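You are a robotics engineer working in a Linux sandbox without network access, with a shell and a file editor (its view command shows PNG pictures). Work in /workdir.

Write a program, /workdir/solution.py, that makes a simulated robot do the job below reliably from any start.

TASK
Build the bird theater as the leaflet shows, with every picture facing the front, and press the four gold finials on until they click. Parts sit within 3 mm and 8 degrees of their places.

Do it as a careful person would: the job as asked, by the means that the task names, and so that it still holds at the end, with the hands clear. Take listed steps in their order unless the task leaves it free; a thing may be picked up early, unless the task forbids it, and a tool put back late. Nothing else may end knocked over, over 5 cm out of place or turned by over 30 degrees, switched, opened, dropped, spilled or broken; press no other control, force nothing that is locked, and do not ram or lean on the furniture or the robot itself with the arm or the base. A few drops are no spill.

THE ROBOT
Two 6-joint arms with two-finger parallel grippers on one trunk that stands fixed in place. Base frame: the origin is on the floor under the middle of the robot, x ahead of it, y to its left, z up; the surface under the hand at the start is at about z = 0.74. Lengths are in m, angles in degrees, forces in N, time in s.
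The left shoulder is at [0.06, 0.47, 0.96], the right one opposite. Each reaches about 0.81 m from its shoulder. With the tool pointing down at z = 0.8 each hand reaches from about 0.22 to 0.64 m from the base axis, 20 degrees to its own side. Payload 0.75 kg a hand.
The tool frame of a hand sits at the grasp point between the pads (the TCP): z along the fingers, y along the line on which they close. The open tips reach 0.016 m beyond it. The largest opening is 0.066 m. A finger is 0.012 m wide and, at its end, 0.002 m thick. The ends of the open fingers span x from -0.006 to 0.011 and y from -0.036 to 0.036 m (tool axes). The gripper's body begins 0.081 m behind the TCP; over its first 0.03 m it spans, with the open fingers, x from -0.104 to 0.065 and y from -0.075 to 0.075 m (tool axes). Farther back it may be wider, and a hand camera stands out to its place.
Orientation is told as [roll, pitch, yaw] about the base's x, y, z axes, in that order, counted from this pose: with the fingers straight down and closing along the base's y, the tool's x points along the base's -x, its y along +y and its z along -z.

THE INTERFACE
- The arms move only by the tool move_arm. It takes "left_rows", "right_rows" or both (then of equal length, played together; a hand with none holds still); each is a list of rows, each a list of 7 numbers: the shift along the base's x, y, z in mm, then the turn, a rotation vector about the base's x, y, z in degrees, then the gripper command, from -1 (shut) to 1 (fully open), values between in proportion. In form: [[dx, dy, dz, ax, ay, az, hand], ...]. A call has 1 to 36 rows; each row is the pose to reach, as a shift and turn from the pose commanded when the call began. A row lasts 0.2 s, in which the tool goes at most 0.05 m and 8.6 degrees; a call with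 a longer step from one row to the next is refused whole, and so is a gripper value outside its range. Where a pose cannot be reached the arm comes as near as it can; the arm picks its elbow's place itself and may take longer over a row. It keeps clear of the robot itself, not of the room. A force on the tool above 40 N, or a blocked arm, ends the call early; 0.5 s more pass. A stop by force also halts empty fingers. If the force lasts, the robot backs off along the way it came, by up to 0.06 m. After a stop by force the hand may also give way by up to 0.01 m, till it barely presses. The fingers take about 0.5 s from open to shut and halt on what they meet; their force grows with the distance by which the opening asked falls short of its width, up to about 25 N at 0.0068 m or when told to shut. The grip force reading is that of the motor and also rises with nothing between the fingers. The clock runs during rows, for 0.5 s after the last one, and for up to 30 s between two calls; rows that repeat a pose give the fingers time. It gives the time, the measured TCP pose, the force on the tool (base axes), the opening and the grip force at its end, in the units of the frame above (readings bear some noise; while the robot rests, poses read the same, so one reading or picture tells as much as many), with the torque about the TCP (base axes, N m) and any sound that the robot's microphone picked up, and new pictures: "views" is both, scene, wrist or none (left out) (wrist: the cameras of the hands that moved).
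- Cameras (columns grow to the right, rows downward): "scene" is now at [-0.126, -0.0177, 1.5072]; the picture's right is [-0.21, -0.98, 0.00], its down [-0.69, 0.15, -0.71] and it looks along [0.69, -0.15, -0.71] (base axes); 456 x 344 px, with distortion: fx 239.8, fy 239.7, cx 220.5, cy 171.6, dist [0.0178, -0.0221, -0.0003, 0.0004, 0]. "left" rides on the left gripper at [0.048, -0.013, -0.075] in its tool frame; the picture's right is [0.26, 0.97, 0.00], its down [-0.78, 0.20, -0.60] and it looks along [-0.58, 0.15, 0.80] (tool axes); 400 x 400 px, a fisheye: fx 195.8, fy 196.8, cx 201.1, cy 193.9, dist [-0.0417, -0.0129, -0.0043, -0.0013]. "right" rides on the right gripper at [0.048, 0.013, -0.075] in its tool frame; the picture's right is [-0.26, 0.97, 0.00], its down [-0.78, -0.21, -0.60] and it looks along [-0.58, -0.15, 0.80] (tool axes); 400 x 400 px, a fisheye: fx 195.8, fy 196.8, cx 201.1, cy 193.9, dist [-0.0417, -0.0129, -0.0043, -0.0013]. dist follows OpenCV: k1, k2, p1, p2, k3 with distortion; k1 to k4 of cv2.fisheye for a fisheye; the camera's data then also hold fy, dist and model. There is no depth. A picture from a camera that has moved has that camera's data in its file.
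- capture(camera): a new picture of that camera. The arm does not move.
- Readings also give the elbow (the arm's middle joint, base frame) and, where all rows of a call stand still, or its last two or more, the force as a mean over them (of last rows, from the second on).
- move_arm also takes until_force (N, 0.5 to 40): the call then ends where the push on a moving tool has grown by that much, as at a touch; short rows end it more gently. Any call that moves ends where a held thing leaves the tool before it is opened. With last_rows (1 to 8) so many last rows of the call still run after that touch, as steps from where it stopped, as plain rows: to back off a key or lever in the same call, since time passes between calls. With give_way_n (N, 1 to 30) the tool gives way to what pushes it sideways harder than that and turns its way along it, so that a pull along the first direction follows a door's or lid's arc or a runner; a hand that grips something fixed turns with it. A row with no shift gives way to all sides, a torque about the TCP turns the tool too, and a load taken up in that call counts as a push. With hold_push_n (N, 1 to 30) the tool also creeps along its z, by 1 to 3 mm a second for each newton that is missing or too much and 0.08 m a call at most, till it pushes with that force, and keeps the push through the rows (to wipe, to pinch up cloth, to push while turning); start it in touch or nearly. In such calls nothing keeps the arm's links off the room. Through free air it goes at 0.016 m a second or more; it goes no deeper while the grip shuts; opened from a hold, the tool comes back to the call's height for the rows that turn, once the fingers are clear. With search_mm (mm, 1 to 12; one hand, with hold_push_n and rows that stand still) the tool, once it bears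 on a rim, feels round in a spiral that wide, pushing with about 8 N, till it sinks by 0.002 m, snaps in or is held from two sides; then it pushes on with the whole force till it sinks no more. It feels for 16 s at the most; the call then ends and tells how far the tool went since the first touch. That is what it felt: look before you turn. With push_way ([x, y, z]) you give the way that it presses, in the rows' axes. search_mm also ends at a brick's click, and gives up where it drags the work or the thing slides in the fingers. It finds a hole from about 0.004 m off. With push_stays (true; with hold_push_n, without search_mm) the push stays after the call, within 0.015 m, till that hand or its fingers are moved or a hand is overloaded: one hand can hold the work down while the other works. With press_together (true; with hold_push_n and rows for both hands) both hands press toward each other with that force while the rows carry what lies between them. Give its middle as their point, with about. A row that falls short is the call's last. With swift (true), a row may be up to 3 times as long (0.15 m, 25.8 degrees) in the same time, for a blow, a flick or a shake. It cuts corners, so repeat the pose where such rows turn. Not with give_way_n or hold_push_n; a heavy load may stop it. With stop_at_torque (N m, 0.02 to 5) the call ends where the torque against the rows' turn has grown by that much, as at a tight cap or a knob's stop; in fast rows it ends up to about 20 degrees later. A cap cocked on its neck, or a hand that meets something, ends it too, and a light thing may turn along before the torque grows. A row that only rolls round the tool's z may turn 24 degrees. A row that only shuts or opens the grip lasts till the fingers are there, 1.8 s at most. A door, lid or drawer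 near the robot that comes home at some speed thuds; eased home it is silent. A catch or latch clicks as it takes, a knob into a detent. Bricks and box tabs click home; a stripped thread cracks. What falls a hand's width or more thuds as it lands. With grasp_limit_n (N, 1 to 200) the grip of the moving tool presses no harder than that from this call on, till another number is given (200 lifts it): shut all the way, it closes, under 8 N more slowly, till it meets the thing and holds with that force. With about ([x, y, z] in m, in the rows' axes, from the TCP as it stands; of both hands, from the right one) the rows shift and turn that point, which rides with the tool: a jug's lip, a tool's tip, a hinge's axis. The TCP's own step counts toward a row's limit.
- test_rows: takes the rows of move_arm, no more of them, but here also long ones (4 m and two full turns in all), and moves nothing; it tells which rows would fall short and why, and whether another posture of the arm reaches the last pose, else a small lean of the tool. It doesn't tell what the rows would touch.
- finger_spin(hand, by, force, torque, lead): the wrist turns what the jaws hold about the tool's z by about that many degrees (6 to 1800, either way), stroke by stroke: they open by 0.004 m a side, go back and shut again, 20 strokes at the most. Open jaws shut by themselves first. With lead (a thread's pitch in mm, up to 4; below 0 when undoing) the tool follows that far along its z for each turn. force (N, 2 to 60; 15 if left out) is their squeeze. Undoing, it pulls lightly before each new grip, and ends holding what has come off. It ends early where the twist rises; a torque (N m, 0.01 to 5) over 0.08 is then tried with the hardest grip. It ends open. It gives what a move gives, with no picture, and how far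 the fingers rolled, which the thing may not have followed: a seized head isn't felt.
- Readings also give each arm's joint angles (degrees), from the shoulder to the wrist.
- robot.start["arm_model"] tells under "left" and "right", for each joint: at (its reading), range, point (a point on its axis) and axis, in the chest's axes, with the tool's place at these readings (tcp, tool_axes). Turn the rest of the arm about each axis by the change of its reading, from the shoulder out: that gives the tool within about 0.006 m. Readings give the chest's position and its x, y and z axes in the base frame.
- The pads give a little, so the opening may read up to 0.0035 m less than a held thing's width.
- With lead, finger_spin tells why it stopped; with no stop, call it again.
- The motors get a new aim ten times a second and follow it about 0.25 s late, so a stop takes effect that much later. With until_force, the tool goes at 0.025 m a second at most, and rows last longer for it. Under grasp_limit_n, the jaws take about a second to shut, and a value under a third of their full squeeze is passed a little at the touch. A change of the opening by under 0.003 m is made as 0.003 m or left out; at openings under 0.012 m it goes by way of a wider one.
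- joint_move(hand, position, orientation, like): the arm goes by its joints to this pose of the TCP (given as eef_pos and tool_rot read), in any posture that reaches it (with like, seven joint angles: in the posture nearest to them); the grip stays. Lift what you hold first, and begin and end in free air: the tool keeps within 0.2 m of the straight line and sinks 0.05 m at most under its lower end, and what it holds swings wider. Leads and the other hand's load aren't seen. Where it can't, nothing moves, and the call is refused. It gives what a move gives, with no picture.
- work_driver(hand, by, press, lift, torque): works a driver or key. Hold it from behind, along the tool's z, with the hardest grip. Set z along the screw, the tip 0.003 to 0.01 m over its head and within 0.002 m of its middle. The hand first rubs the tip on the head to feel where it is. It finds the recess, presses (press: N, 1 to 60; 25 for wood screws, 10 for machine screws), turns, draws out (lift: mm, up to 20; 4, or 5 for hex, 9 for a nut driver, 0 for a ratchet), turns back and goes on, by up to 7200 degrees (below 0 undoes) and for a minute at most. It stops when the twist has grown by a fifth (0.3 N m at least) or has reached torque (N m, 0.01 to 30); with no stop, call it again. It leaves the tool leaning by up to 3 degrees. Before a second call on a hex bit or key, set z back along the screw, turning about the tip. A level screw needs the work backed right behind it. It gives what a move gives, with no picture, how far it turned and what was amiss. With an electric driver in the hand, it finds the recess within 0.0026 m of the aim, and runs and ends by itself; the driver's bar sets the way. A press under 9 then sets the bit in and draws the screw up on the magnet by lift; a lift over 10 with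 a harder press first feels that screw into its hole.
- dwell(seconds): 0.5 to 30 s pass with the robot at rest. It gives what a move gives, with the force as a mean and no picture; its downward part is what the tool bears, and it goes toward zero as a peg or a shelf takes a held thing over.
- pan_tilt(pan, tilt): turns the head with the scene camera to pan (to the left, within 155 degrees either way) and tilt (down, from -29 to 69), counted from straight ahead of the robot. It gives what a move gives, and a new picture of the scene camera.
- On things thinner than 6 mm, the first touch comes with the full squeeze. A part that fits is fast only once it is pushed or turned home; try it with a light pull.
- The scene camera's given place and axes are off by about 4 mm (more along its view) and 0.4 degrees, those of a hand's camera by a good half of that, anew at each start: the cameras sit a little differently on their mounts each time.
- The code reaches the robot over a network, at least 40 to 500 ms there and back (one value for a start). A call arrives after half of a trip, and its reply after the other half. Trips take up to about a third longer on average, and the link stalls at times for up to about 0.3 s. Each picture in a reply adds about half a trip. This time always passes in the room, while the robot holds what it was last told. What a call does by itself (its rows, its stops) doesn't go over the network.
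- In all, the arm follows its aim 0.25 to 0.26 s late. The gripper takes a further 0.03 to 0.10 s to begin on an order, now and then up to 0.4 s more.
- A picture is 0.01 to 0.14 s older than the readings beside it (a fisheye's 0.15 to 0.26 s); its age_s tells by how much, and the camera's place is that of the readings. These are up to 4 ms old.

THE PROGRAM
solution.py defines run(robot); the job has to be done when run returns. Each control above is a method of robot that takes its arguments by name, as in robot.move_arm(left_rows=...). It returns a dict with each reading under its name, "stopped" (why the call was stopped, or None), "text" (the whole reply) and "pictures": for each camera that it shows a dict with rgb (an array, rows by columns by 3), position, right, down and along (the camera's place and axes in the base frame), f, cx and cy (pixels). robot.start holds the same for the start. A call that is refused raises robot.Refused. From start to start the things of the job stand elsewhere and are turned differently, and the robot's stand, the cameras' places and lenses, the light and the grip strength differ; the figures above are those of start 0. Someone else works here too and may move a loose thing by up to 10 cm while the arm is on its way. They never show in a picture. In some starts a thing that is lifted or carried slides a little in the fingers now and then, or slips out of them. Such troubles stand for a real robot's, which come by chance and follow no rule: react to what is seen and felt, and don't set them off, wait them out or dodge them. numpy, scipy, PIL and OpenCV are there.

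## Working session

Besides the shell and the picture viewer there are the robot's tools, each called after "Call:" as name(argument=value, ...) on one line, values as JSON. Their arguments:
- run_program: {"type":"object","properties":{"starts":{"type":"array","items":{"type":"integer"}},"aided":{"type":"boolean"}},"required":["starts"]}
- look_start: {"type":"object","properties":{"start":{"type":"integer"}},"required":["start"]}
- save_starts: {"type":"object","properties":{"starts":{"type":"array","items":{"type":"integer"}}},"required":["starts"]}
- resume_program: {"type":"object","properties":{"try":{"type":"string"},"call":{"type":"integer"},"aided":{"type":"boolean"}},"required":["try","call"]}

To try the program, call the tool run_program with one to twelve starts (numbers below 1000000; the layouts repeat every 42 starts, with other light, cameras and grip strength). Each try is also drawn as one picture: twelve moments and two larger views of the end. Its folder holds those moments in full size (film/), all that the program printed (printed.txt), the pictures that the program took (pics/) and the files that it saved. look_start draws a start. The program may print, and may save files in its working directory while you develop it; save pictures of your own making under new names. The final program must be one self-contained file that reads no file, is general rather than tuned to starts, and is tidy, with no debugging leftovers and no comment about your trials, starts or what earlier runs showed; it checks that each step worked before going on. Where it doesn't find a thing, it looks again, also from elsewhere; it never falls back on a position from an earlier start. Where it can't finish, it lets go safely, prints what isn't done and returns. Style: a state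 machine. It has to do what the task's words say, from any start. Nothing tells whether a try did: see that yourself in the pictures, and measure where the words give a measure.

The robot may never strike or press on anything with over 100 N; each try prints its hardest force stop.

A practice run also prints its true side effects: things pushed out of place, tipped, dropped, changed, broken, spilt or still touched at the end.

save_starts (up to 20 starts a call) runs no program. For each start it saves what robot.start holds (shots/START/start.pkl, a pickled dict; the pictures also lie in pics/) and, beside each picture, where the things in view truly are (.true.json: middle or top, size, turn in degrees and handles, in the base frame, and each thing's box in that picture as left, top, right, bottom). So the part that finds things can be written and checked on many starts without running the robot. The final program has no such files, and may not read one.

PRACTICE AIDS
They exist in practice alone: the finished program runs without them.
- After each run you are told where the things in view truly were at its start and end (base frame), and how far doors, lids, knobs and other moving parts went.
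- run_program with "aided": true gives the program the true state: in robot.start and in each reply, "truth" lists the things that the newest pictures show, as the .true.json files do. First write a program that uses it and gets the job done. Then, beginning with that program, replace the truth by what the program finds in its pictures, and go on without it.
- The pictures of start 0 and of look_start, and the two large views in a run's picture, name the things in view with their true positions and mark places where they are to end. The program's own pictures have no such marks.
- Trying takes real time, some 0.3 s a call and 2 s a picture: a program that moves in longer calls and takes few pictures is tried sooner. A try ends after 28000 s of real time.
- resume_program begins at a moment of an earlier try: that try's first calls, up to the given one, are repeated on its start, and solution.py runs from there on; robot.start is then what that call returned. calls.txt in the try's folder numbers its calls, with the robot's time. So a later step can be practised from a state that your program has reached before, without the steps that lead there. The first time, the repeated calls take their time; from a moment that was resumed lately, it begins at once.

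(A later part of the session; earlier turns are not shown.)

View /workdir/w/m.png

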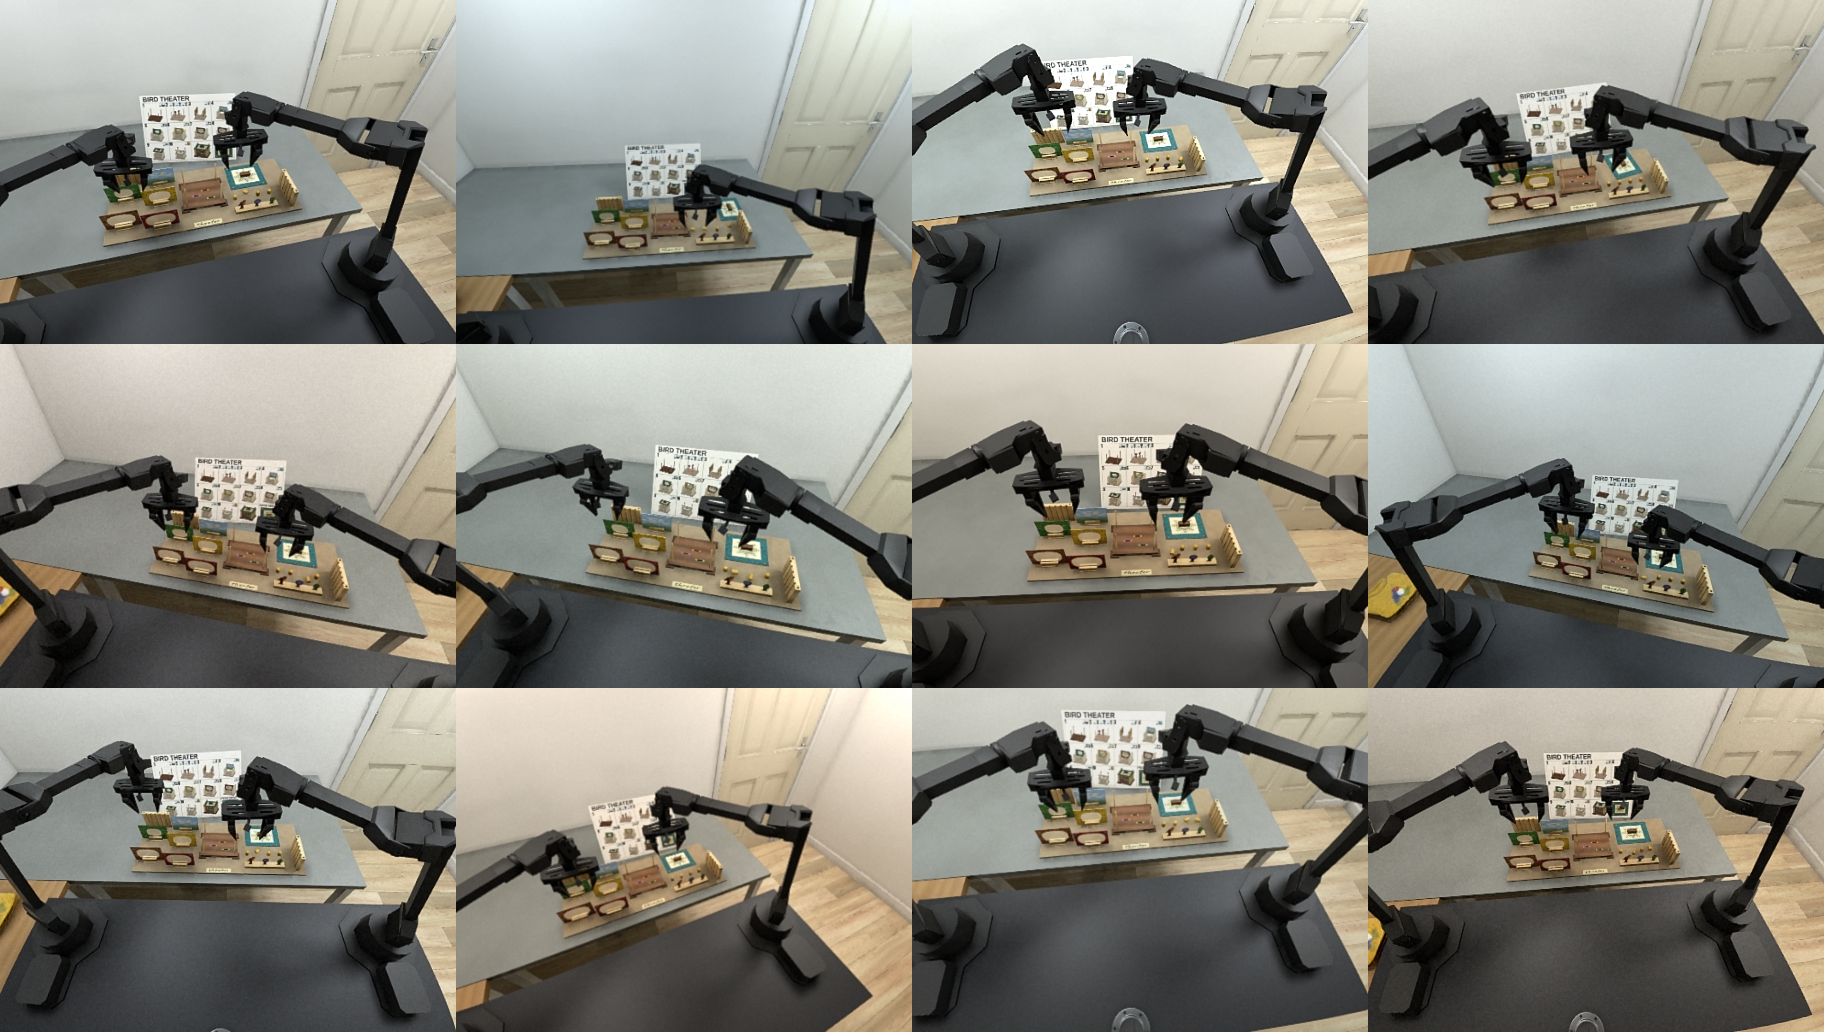

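Call:
save_starts(starts=[40,41,42,43,44,45])

```text
shots/40: start.pkl, pics/000_scene.true.json, pics/000_right.true.json, pics/000_left.true.json
shots/41: start.pkl, pics/000_scene.true.json, pics/000_right.true.json, pics/000_left.true.json
shots/42: start.pkl, pics/000_scene.true.json, pics/000_right.true.json, pics/000_left.true.json
shots/43: start.pkl, pics/000_scene.true.json, pics/000_right.true.json, pics/000_left.true.json
shots/44: start.pkl, pics/000_scene.true.json, pics/000_right.true.json, pics/000_left.true.json
shots/45: start.pkl, pics/000_scene.true.json, pics/000_right.true.json, pics/000_left.true.json
```

```bash
cd /workdir; cat > w/lay.py <<'E'
import json,pickle,numpy as np
import collections
allrel=collections.defaultdict(set)
for s in range(46):
    th={}
    for c in ['scene','left','right']:
        t=json.load(open(f'shots/{s}/pics/000_{c}.true.json'))
        for x in t['things']:
            th[(x['name'],tuple(x['centre']))]=x
    st=pickle.load(open(f'shots/{s}/start.pkl','rb'))
    fl=[x for x in th.values() if x['name']=='theater floor'][0]
    F=np.array(fl['centre']);F[2]=0
    out=[]
    for x in th.values():
        r=np.round((np.array(x['centre'])-F)*1000).astype(int)
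        if 'finial' in x['name']:
            if x['tilt']>5: out.append(f"F{r[:2].tolist()}y{x['yaw']:.0f}")
        elif 'roof' in x['name']:
            out.append(f"ROOF{r.tolist()}y{x['yaw']:.0f}")
        else: allrel[x['name']].add((tuple(r.tolist()),x['yaw'],x['tilt'],tuple(x['size'])))
    print(s,fl['centre'],fl['yaw'],np.round(st['left_eef_pos'],2),np.round(st['right_eef_pos'],2),' '.join(out))
for k,v in allrel.items(): print(k,v)
E
python3 w/lay.py
```

```text
0 [0.495, -0.08, 0.807] -90.0 [0.39 0.15 0.96] [ 0.37 -0.19  1.02] ROOF[65, -200, 761]y-90 F[-28, -173]y-131
1 [0.545, -0.03, 0.807] -90.0 [0.31 0.73 1.02] [ 0.34 -0.11  1.  ] ROOF[87, -318, 761]y2 F[-41, -107]y69 F[-39, -164]y78
2 [0.445, -0.03, 0.807] -90.0 [0.32 0.14 1.06] [ 0.34 -0.11  1.01] ROOF[65, -200, 761]y-90 F[-65, -273]y-36
3 [0.495, -0.08, 0.807] -90.0 [0.26 0.13 1.07] [ 0.27 -0.11  1.07] ROOF[64, -217, 761]y-170
4 [0.495, 0.02, 0.807] -90.0 [0.34 0.24 1.03] [ 0.35 -0.07  0.99] ROOF[65, -200, 761]y-90 F[-66, -237]y-166
5 [0.445, 0.07, 0.807] -90.0 [0.36 0.33 1.  ] [ 0.29 -0.03  1.06] ROOF[65, -200, 761]y-90 F[-53, -159]y82 F[-65, -213]y-14
6 [0.445, -0.03, 0.807] -90.0 [0.31 0.16 1.07] [ 0.27 -0.1   1.07] ROOF[65, -200, 761]y-90 F[-63, -135]y165
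7 [0.495, 0.02, 0.807] -90.0 [0.31 0.18 1.09] [ 0.35 -0.08  0.96] ROOF[65, -200, 761]y-90 F[-62, -110]y-91
8 [0.495, 0.02, 0.807] -90.0 [0.44 0.27 1.01] [ 0.28 -0.07  1.05] ROOF[65, -200, 761]y-90 F[-34, -172]y135
9 [0.495, -0.13, 0.807] -90.0 [0.34 0.1  1.  ] [ 0.36 -0.21  1.04] ROOF[65, -200, 761]y-90
10 [0.495, -0.08, 0.807] -90.0 [0.33 0.12 1.02] [ 0.31 -0.16  1.05] ROOF[65, -200, 761]y-90 F[-33, -223]y-64 F[-40, -271]y43
11 [0.445, -0.08, 0.807] -90.0 [0.33 0.14 1.06] [ 0.38 -0.17  1.  ] ROOF[65, -200, 761]y-90 F[-56, -185]y150 F[-38, -259]y-178
12 [0.495, 0.07, 0.807] -90.0 [0.34 0.25 1.09] [ 0.35 -0.07  0.96] ROOF[65, -200, 761]y-90
13 [0.545, 0.07, 0.807] -90.0 [0.36 0.32 0.99] [ 0.29 -0.02  1.05] ROOF[65, -200, 761]y-90 F[-34, -204]y-164
14 [0.595, 0.02, 0.807] -90.0 [0.35 0.22 1.07] [ 0.35 -0.07  0.96] ROOF[65, -200, 761]y-90 F[-53, -111]y84 F[-54, -187]y-77 F[-58, -278]y-69
15 [0.445, 0.07, 0.807] -90.0 [0.37 0.37 0.99] [ 0.35 -0.04  0.99] ROOF[88, -292, 761]y94 F[-68, -108]y-102 F[-66, -226]y108 F[-52, -288]y-21
16 [0.445, -0.03, 0.807] -90.0 [0.33 0.13 0.99] [ 0.33 -0.12  1.01] ROOF[65, -200, 761]y-90
17 [0.545, 0.02, 0.807] -90.0 [0.46 0.34 1.02] [ 0.35 -0.07  0.96] ROOF[65, -200, 761]y-90 F[-43, -134]y-146 F[-28, -184]y14
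18 [0.445, -0.08, 0.807] -90.0 [0.33 0.12 1.04] [ 0.37 -0.2   1.03] ROOF[65, -200, 761]y-90 F[-66, -127]y-16
19 [0.545, -0.03, 0.807] -90.0 [0.36 0.22 0.99] [ 0.32 -0.15  1.05] ROOF[65, -200, 761]y-90 F[-50, -110]y31 F[-40, -155]y53
20 [0.445, -0.08, 0.807] -90.0 [0.33 0.13 1.01] [ 0.31 -0.17  1.08] ROOF[65, -200, 761]y-90 F[-66, -267]y176
21 [0.395, -0.13, 0.807] -90.0 [0.34 0.1  1.04] [ 0.35 -0.23  1.03] ROOF[65, -200, 761]y-90
22 [0.395, -0.08, 0.807] -90.0 [0.27 0.1  1.06] [ 0.37 -0.19  1.02] ROOF[65, -200, 761]y-90 F[-38, -116]y8 F[-49, -191]y-113 F[-35, -228]y-145
23 [0.395, -0.08, 0.807] -90.0 [0.33 0.12 1.03] [ 0.31 -0.17  1.09] ROOF[65, -200, 761]y-90 F[-35, -137]y105
24 [0.445, -0.08, 0.807] -90.0 [0.34 0.1  1.02] [ 0.33 -0.13  1.03] ROOF[65, -200, 761]y-90 F[-67, -189]y19
25 [0.495, 0.02, 0.807] -90.0 [0.45 0.32 1.  ] [ 0.28 -0.07  1.05] ROOF[79, -217, 761]y2 F[-44, -155]y94 F[-28, -190]y-102
26 [0.445, 0.02, 0.807] -90.0 [0.31 0.17 1.05] [ 0.35 -0.05  0.96] ROOF[65, -200, 761]y-90
27 [0.495, 0.07, 0.807] -90.0 [0.3  0.19 1.09] [ 0.35 -0.02  0.99] ROOF[65, -200, 761]y-90
28 [0.495, 0.02, 0.807] -90.0 [0.4  0.27 1.07] [ 0.34 -0.11  0.99] ROOF[65, -200, 761]y-90 F[-28, -267]y-142
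29 [0.495, -0.08, 0.807] -90.0 [0.34 0.1  1.05] [ 0.33 -0.14  1.02] ROOF[65, -200, 761]y-90 F[-60, -233]y-134
30 [0.395, -0.08, 0.807] -90.0 [0.27 0.11 1.07] [ 0.3  -0.18  1.08] ROOF[65, -200, 761]y-90 F[-36, -281]y4
31 [0.545, -0.13, 0.807] -90.0 [0.34 0.1  1.  ] [ 0.36 -0.21  1.06] ROOF[65, -200, 761]y-90 F[-62, -123]y-78
32 [0.445, 0.07, 0.807] -90.0 [0.35 0.24 0.99] [ 0.29 -0.02  1.04] ROOF[65, -200, 761]y-90
33 [0.595, 0.02, 0.807] -90.0 [0.36 0.22 0.99] [ 0.35 -0.07  1.02] ROOF[72, -189, 761]y8
34 [0.545, 0.07, 0.807] -90.0 [0.37 0.28 1.04] [ 0.29 -0.03  1.06] ROOF[65, -200, 761]y-90 F[-67, -109]y-71
35 [0.395, 0.02, 0.807] -90.0 [0.34 0.25 1.03] [ 0.34 -0.1   1.  ] ROOF[65, -200, 761]y-90 F[-63, -119]y-180 F[-44, -188]y-97
36 [0.395, 0.07, 0.807] -90.0 [0.35 0.37 1.06] [ 0.35 -0.03  0.96] ROOF[65, -200, 761]y-90 F[-46, -135]y54
37 [0.545, -0.08, 0.807] -90.0 [0.38 0.17 0.96] [ 0.27 -0.12  1.09] ROOF[65, -200, 761]y-90 F[-46, -188]y140
38 [0.495, 0.02, 0.807] -90.0 [0.4  0.26 1.06] [ 0.28 -0.07  1.04] ROOF[65, -200, 761]y-90 F[-41, -108]y115 F[-30, -230]y105
39 [0.445, -0.03, 0.807] -90.0 [0.38 0.23 1.02] [ 0.26 -0.12  1.09] ROOF[65, -200, 761]y-90 F[-53, -236]y157
40 [0.545, 0.02, 0.807] -90.0 [0.36 0.22 1.07] [ 0.35 -0.06  0.96] ROOF[65, -200, 761]y-90 F[-65, -282]y-132
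41 [0.445, 0.07, 0.807] -90.0 [0.42 0.39 1.03] [ 0.29 -0.03  1.04] ROOF[65, -200, 761]y-90 F[-43, -132]y-32
42 [0.495, -0.08, 0.807] -90.0 [0.27 0.11 1.08] [ 0.33 -0.14  1.05] ROOF[65, -200, 761]y-90 F[-28, -173]y-131
43 [0.545, -0.03, 0.807] -90.0 [0.32 0.16 1.06] [ 0.28 -0.09  1.08] ROOF[87, -318, 761]y2 F[-41, -106]y69 F[-39, -164]y78 F[-28, -286]y153
44 [0.445, -0.03, 0.807] -90.0 [0.36 0.22 1.02] [ 0.34 -0.09  1.03] ROOF[65, -200, 761]y-90 F[-65, -273]y-36
45 [0.495, -0.08, 0.807] -90.0 [0.34 0.09 1.01] [ 0.36 -0.21  1.04] ROOF[64, -217, 761]y-170
grooved wall {((-70, -334, 793), 90.0, 0, (0.016, 0.126, 0.086)), ((121, 300, 793), -180.0, 0, (0.016, 0.126, 0.086))}
sky card {((95, 165, 796), -90.0, 0, (0.124, 0.002, 0.085))}
green hedge card {((35, 300, 796), -90.0, 0, (0.124, 0.002, 0.085))}
yellow leaf card {((-10, 165, 796), -90.0, 0, (0.124, 0.002, 0.085))}
brown leaf card {((-90, 300, 796), -90.0, 0, (0.124, 0.002, 0.085))}
red curtain card {((-116, 165, 797), -90.0, 2, (0.124, 0.002, 0.085))}
robin cutout {((-110, -134, 785), -90.0, 0, (0.03, 0.003, 0.062))}
purple flower cutout {((-110, -195, 780), -90.0, 0, (0.028, 0.003, 0.052))}
fern cutout {((-110, -255, 778), -90.0, 0, (0.02, 0.003, 0.049))}
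theater floor {((0, 0, 807), -90.0, 0, (0.164, 0.136, 0.115))}
folded yellow t-shirt {((-359, 864, 770), 1.0, 0, (0.18, 0.199, 0.02)), ((-353, 870, 750), -1.0, 0, (0.18, 0.199, 0.02))}
theater project board {((0, 0, 755), -90.0, 0, (0.74, 0.3, 0.03))}
```

Call:
look_start(start=1)

```text
t: 0.0
left_eef_pos: [0.3132, 0.7305, 1.0231]
left_tool_rot: [-1.5, 1.5, 0.0]
left_ft_force: [-0.8, -0.3, 0.0]
left_moment: [0.0, -0.05, -0.02]
left_opening: 0.066
left_finger_force: 0.0
left_joint angles: [-45.8, 2.5, 0.0, 94.0, 0.0, 85.6, -45.8]
left_elbow: [0.1112, 0.5218, 1.257]
right_eef_pos: [0.3362, -0.1097, 0.9991]
right_tool_rot: [-0.6, 0.4, 0.1]
right_ft_force: [0.2, 1.4, 0.3]
right_moment: [0.04, 0.02, 0.01]
right_opening: 0.066
right_finger_force: 0.1
right_joint angles: [52.5, 19.8, 0.0, 74.7, 0.0, 86.3, 52.4]
right_elbow: [0.156, -0.3449, 1.2221]
chest position: [0.0002, 0.0001, 0.9599]
chest axes: [[1.0, 0.0, 0.0], [0.0, 1.0, 0.0], [0.0, 0.0, 1.0]]
head pan, tilt: [-4.5, 34.3]
pictures: runs/004_start1/pics/000_scene.png, runs/004_start1/pics/000_right.png, runs/004_start1/pics/000_left.png
```

```bash
cd /workdir; python3 -c "
import pickle,numpy as np
s=pickle.load(open('shots/0/start.pkl','rb'));p=s['pictures']['scene']
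def ray(u,v):
    d=p['along']+(u-p['cx'])/p['f']*p['right']+(v-p['cy'])/p['fy']*p['down'];return d
def on(u,v,z):
    d=ray(u/3-.33,v/3-.33);return p['position']+d*(z-p['position'][2])/d[2]
for q in [(440,488),(712,478)]: print(on(*q,0.74))
for z in (0.9,0.95,1.0):
  print(on(418,288,z),on(706,279,z))
for q in [(311,737),(905,625),(825,478)]: print(on(*q,0.75)-[0.495,-0.08,0])
"
```

```text
[0.75563959 0.14530149 0.74      ]
[ 0.68678667 -0.27682927  0.74      ]
[1.10367332 0.1480207  0.9       ] [ 1.02792723 -0.35025918  0.9       ]
[1.00241564 0.13437439 0.95      ] [ 0.93290687 -0.32287453  0.95      ]
[0.90115795 0.12072809 1.        ] [ 0.83788652 -0.29548988  1.        ]
[-0.14518652  0.36704728  0.75      ]
[-0.14551834 -0.36264068  0.75      ]
[ 0.14316531 -0.36652314  0.75      ]
```

View /workdir/runs/004_start1/pics/000_scene.png

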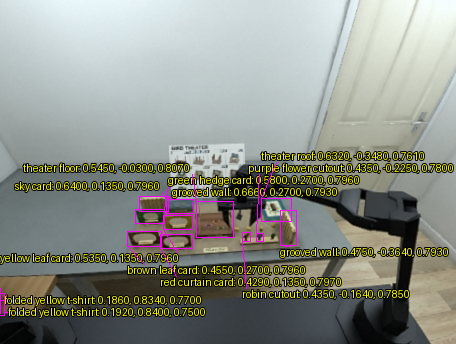

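```bash
cd /workdir; ls runs runs/*
```

```text
runs:
004_start1

runs/004_start1:
pics
```

```bash
cd /workdir; mkdir -p dev; cat > dev/xlib.py <<'E'
import numpy as np, pickle, os, sys, time
from scipy.spatial.transform import Rotation as Rot
R0=np.diag([-1.,1.,-1.])
def rpy2R(r): return Rot.from_euler('xyz',r,degrees=True).as_matrix()@R0
def R2rpy(R): return Rot.from_matrix(R@R0.T).as_euler('xyz',degrees=True)
def rv(v): return Rot.from_rotvec(np.radians(v)).as_matrix()
def logR(R): return np.degrees(Rot.from_matrix(R).as_rotvec())
np.set_printoptions(precision=4,suppress=True,linewidth=200)
class X:
    def __init__(s,robot):
        s.r=robot; s.last=robot.start; s.log=[]
        s.cmd={h:[np.array(s.last[h+'_eef_pos']),rpy2R(s.last[h+'_tool_rot'])] for h in ('left','right')}
        s.grip={h:1. for h in ('left','right')}
    def pose(s,h): return np.array(s.last[h+'_eef_pos']),rpy2R(s.last[h+'_tool_rot'])
    def rec(s,tag,r):
        s.log.append((tag,{k:v for k,v in r.items()},{h:(c[0].copy(),c[1].copy()) for h,c in s.cmd.items()}))
    def go(s,h,p,R=None,g=None,step=0.04,astep=8,hold=1,tag='',**kw):
        p0,Rc=s.cmd[h]
        if R is None: R=Rc
        if g is not None: s.grip[h]=g
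        d=np.array(p)-p0; a=logR(R@Rc.T)
        n=int(max(1,np.ceil(np.linalg.norm(d)/step),np.ceil(np.linalg.norm(a)/astep)))
        rows=[list(d*1000*(i/n))+list(a*i/n)+[s.grip[h]] for i in range(1,n+1)]
        rows+= [rows[-1]]*hold
        r=s.r.move_arm(**{h+'_rows':[[float(x) for x in q] for q in rows]},**kw)
        s.last=r; s.cmd[h]=[np.array(p,float),R]
        pp,RR=s.pose(h)
        print(tag,h,'t',r['t'],'cmd',np.array(p),'err mm',(pp-p)*1000,'rot',logR(RR@R.T).round(2),'F',r[h+'_ft_force'],'op',r[h+'_opening'],r['stopped'] or '')
        s.rec(tag,r)
        return r
    def cap(s,c,tag=''):
        r=s.r.capture(camera=c); s.rec(tag,r); return r
    def save(s,name='log.pkl'): pickle.dump(s.log,open(name,'wb'))
E
cat > dev/e1.py <<'E'
def run(robot):
    x=X(robot)
    print(os.getcwd(), [a for a in dir(robot) if not a.startswith('_')])
    x.go('left',[0.35,0.35,1.05])
    x.go('right',[0.35,-0.4,1.05])
    r=robot.pan_tilt(pan=-5,tilt=38); print(r['text']); print(r.keys())
    for y in (-0.18,-0.08):
        for z in (1.0,0.92):
            x.go('right',[0.6,y,z+0.02],rpy2R([0,-35,0]))
            r=x.cap('right')
    print(r['text'],r.keys())
    x.go('right',[0.35,-0.4,1.05],rpy2R([0,0,0]))
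    for y in (0.1,0.0):
        for z in (1.0,0.92):
            x.go('left',[0.62,y,z+0.02],rpy2R([0,-35,0]))
            x.cap('left')
    x.go('left',[0.35,0.35,1.05],rpy2R([0,0,0]))
    x.save()
E
cat dev/xlib.py dev/e1.py > solution.py
```

```text
(no output)
```

Call:
run_program(starts=[0], aided=true)

```text
start 0: the program ran to its end; ended at 31 s after 21 calls; force stops 0; side effects: none; picture: runs/005_start0/film.png
truly, at the start (base frame, m): grooved wall middle [0.616, 0.22, 0.793], turned -180.0 degrees; grooved wall middle [0.425, -0.414, 0.793], turned 90.0 degrees; sky card middle [0.59, 0.085, 0.796], turned -90.0 degrees; green hedge card middle [0.53, 0.22, 0.796], turned -90.0 degrees; yellow leaf card middle [0.485, 0.085, 0.796], turned -90.0 degrees; brown leaf card middle [0.405, 0.22, 0.796], turned -90.0 degrees; red curtain card middle [0.379, 0.085, 0.797], turned -90.0 degrees; robin cutout middle [0.385, -0.214, 0.785], turned -90.0 degrees; purple flower cutout middle [0.385, -0.275, 0.78], turned -90.0 degrees; fern cutout middle [0.385, -0.335, 0.778], turned -90.0 degrees; theater roof middle [0.56, -0.28, 0.761], turned -90.0 degrees; gold finial middle [0.447, -0.205, 0.761], turned -90.0 degrees; gold finial middle [0.467, -0.253, 0.758], turned -131.0 degrees; gold finial middle [0.447, -0.301, 0.761], turned -90.0 degrees; gold finial middle [0.447, -0.349, 0.761], turned -90.0 degrees; theater floor middle [0.495, -0.08, 0.807], turned -90.0 degrees
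truly, at the end (base frame, m): grooved wall middle [0.616, 0.22, 0.793], turned -180.0 degrees; grooved wall middle [0.425, -0.414, 0.793], turned 90.0 degrees; sky card middle [0.588, 0.085, 0.796], turned -90.0 degrees; green hedge card middle [0.53, 0.22, 0.796], turned -90.0 degrees; yellow leaf card middle [0.485, 0.085, 0.796], turned -90.0 degrees; brown leaf card middle [0.405, 0.22, 0.796], turned -90.0 degrees; red curtain card middle [0.379, 0.085, 0.797], turned -90.0 degrees; robin cutout middle [0.385, -0.214, 0.785], turned -90.0 degrees; purple flower cutout middle [0.385, -0.275, 0.78], turned -90.0 degrees; fern cutout middle [0.385, -0.335, 0.778], turned -90.0 degrees; theater roof middle [0.56, -0.28, 0.761], turned -90.0 degrees; gold finial middle [0.447, -0.205, 0.761], turned -90.0 degrees; gold finial middle [0.47, -0.256, 0.758], turned -49.0 degrees; gold finial middle [0.447, -0.301, 0.761], turned -90.0 degrees; gold finial middle [0.447, -0.349, 0.761], turned -90.0 degrees
5 -3.1 -0.7] rot [-0.2  0.4 -0.1] F [6.0, -3.8, 1.3] op 0.0661 
 right t 4.3 cmd [ 0.35 -0.4   1.05] err mm [3.2 0.4 1. ] rot [ 0.5   0.5  -0.11] F [5.8, 2.3, 2.7] op 0.0661 
t: 5.7
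left_eef_pos: [0.3529, 0.3473, 1.0491]
left_tool_rot: [0.3, 1.1, 0.0]
left_ft_force: [4.9, -1.5, 0.7]
left_moment: [-0.05, -0.11, 0.01]
left_opening: 0.0661
left_finger_force: 0.0
left_joint angles: [22.6, -7.1, 0.0, 100.2, 0.1, 88.1, 22.6]
left_elbow: [0.0801, 0.4611, 1.2651]
right_eef_pos: [0.3529, -0.3997, 1.0508]
right_tool_rot: [-0.1, 1.1, 0.0]
right_ft_force: [6.0, 2.6, 1.9]
right_moment: [-0.01, -0.12, -0.04]
right_opening: 0.0661
right_finger_force: 0.1
right_joint angles: [13.4, -10.2, 0.0, 103.1, 0.2, 88.2, 13.3]
right_elbow: [0.065, -0.4691, 1.266]
chest position: [-0.0002, 0.0001, 0.9601]
chest axes: [[1.0, 0.0, 0.0], [0.0, 1.0, 0.0], [0.0, 0.0, 1.0]]
head pan, tilt: [-5.0, 38.0]
dict_keys(['stopped', 'text', 't', 'left_eef_pos', 'left_tool_rot', 'left_ft_force', 'left_moment', 'left_opening', 'left_finger_force', 'left_joint angles', 'left_elbow', 'right_eef_pos', 'right_tool_rot', 'right_ft_force', 'right_moment', 'right_opening', 'right_finger_force', 'right_joint angles', 'right_elbow', 'chest position', 'chest axes', 'head pan, tilt', 'truth', 'pictures'])
 right t 8.7 cmd [ 0.6  -0.18  1.02] err mm [-3.8 -5.3 -5.1] rot [0.16 0.7  0.61] F [-8.6, -5.4, -3.0] op 0.0661 
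 right t 10.6 cmd [ 0.6  -0.18  0.94] err mm [-0.2 -2.5  3. ] rot [ 0.33 -0.3   0.53] F [2.2, 1.1, 3.4] op 0.0661 
 right t 12.7 cmd [ 0.6  -0.08  1.02] err mm [ -1.4 -13.6 -14.3] rot [-0.08  0.2   0.24] F [-6.2, -6.7, -2.3] op 0.0661 
 right t 14.7 cmd [ 0.6  -0.08  0.94] err mm [ -3.4 -13.1 -36.3] rot [-1.17  1.49  0.31] F [12.4, 10.2, -0.4] op 0.0661 
taken dict_keys(['stopped', 'text', 'taken', 'truth', 'pictures'])
 right t 18.4 cmd [ 0.35 -0.4   1.05] err mm [ 2.3 -8.4 -6.6] rot [0.7 0.  0. ] F [5.8, 2.3, 1.7] op 0.0661 
 left t 21.6 cmd [0.62 0.1  1.02] err mm [-15.4  14.7  -1.5] rot [-0.24  2.   -0.57] F [-4.3, 4.3, -0.5] op 0.0661 
 left t 23.7 cmd [0.62 0.1  0.94] err mm [-16.7  15.4 -26. ] rot [ 1.3   3.78 -0.58] F [11.3, -9.7, 0.2] op 0.0661 
 left t 25.4 cmd [0.62 0.   1.02] err mm [-15.4  86.2 -57.9] rot [ 0.26  2.2  -0.43] F [-5.8, 5.0, -0.6] op 0.0661 
 left t 27.4 cmd [0.62 0.   0.94] err mm [-18.2  87.3 -82.4] rot [ 1.29  3.49 -0.38] F [11.9, -10.7, -1.4] op 0.0661 
 left t 31.3 cmd [0.35 0.35 1.05] err mm [-15.2  81.6 -50.3] rot [-0.7   2.1  -0.09] F [6.5, -1.1, 1.0] op 0.0661
```

```bash
cd /workdir; ls -R runs/005_start0 | head -80; head -5 runs/005_start0/printed.txt; cat runs/005_start0/calls.txt
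```

```text
runs/005_start0:
calls.txt
film
film.png
log.pkl
pics
printed.txt
solution.py

runs/005_start0/film:
00_0s.png
01_6s.png
02_6s.png
03_11s.png
04_11s.png
05_18s.png
06_18s.png
07_24s.png
08_24s.png
09_31s.png
10_31s.png
11_31s.png

runs/005_start0/pics:
000_left.json
000_left.png
000_right.json
000_right.png
000_scene.json
000_scene.png
003_scene.json
003_scene.png
005_right.json
005_right.png
007_right.json
007_right.png
010_right.json
010_right.png
012_right.json
012_right.png
016_left.json
016_left.png
019_left.json
019_left.png
021_left.json
021_left.png
023_left.json
023_left.png
/workdir/runs/005_start0 ['Refused', 'start']
 left t 2.1 cmd [0.35 0.35 1.05] err mm [ 3.5 -3.1 -0.7] rot [-0.2  0.4 -0.1] F [6.0, -3.8, 1.3] op 0.0661 
 right t 4.3 cmd [ 0.35 -0.4   1.05] err mm [3.2 0.4 1. ] rot [ 0.5   0.5  -0.11] F [5.8, 2.3, 2.7] op 0.0661 
t: 5.7
left_eef_pos: [0.3529, 0.3473, 1.0491]
1 2.1 s move_arm
2 4.3 s move_arm
3 5.7 s pan_tilt
4 8.7 s move_arm
5 9.0 s capture
6 10.6 s move_arm
7 10.9 s capture
8 12.7 s move_arm
9 13.1 s capture
10 14.7 s move_arm
11 15.0 s capture
12 18.4 s move_arm
13 21.6 s move_arm
14 21.9 s capture
15 23.7 s move_arm
16 24.0 s capture
17 25.4 s move_arm
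18 25.8 s capture
19 27.4 s move_arm
20 27.7 s capture
21 31.3 s move_arm
```

View /workdir/runs/005_start0/film.png

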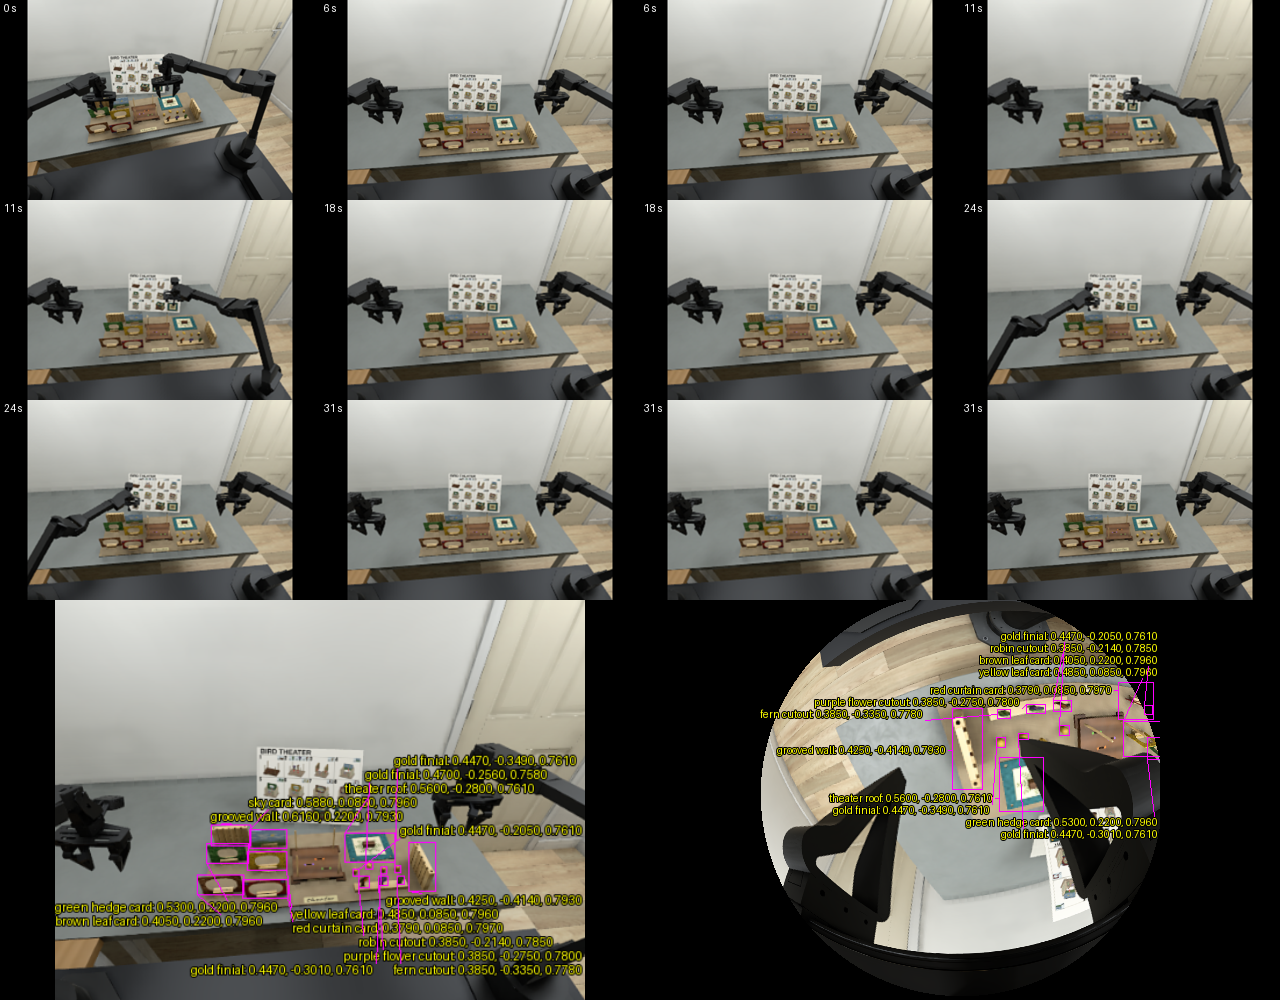

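```bash
cd /workdir; cat > dev/viz.py <<'E'
import numpy as np, cv2, pickle
def proj_cam(p,Xc):
    x,y,z=Xc[...,0],Xc[...,1],Xc[...,2]
    k=p['dist']
    if p['model']=='fisheye':
        r=np.hypot(x,y); th=np.arctan2(r,z); t2=th*th
        d=th*(1+t2*(k[0]+t2*(k[1]+t2*(k[2]+t2*k[3]))))/np.maximum(r,1e-12)
        return np.stack([p['cx']+p['f']*x*d,p['cy']+p['fy']*y*d],-1)
    a,b=x/z,y/z; r2=a*a+b*b; g=1+r2*(k[0]+r2*(k[1]+r2*k[4]))
    return np.stack([p['cx']+p['f']*(a*g+2*k[2]*a*b+k[3]*(r2+2*a*a)),p['cy']+p['fy']*(b*g+k[2]*(r2+2*b*b)+2*k[3]*a*b)],-1)
def camR(p): 
    R=np.stack([p['right'],p['down'],p['along']],1); u,_,vt=np.linalg.svd(R); return u@vt
def proj(p,X): return proj_cam(p,(X-p['position'])@camR(p))
def virt(p,look,up,f,w,h):
    z=np.array(look,float);z/=np.linalg.norm(z); x=np.cross(z,up);x/=np.linalg.norm(x); y=np.cross(z,x)
    u,v=np.meshgrid(np.arange(w)-w/2,np.arange(h)-h/2)
    D=u[...,None]*x+v[...,None]*y+f*z
    m=proj_cam(p,D@camR(p)).astype(np.float32)
    return cv2.remap(p['rgb'][...,::-1],m[...,0],m[...,1],cv2.INTER_LANCZOS4)
def pics(path):
    return [(t,c,p,r) for t,r,cm in pickle.load(open(path,'rb')) for c,p in r.get('pictures',{}).items()]
def grid(ims,n):
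    h=max(i.shape[0] for i in ims);w=max(i.shape[1] for i in ims)
    ims=[cv2.copyMakeBorder(i,0,h-i.shape[0],0,w-i.shape[1],cv2.BORDER_CONSTANT) for i in ims]
    while len(ims)%n: ims.append(np.zeros_like(ims[0]))
    return np.vstack([np.hstack(ims[i:i+n]) for i in range(0,len(ims),n)])
E
cd dev; python3 -c "
from viz import *
P=pics('../runs/005_start0/log.pkl')
ims=[virt(p,[1,-0.16,-0.4],[0,0,1],520,900,800) for t,c,p,r in P]
cv2.imwrite('../w/a.png',grid([ims[i] for i in (0,3,4,5)],2))
"
```

```text
(no output)
```

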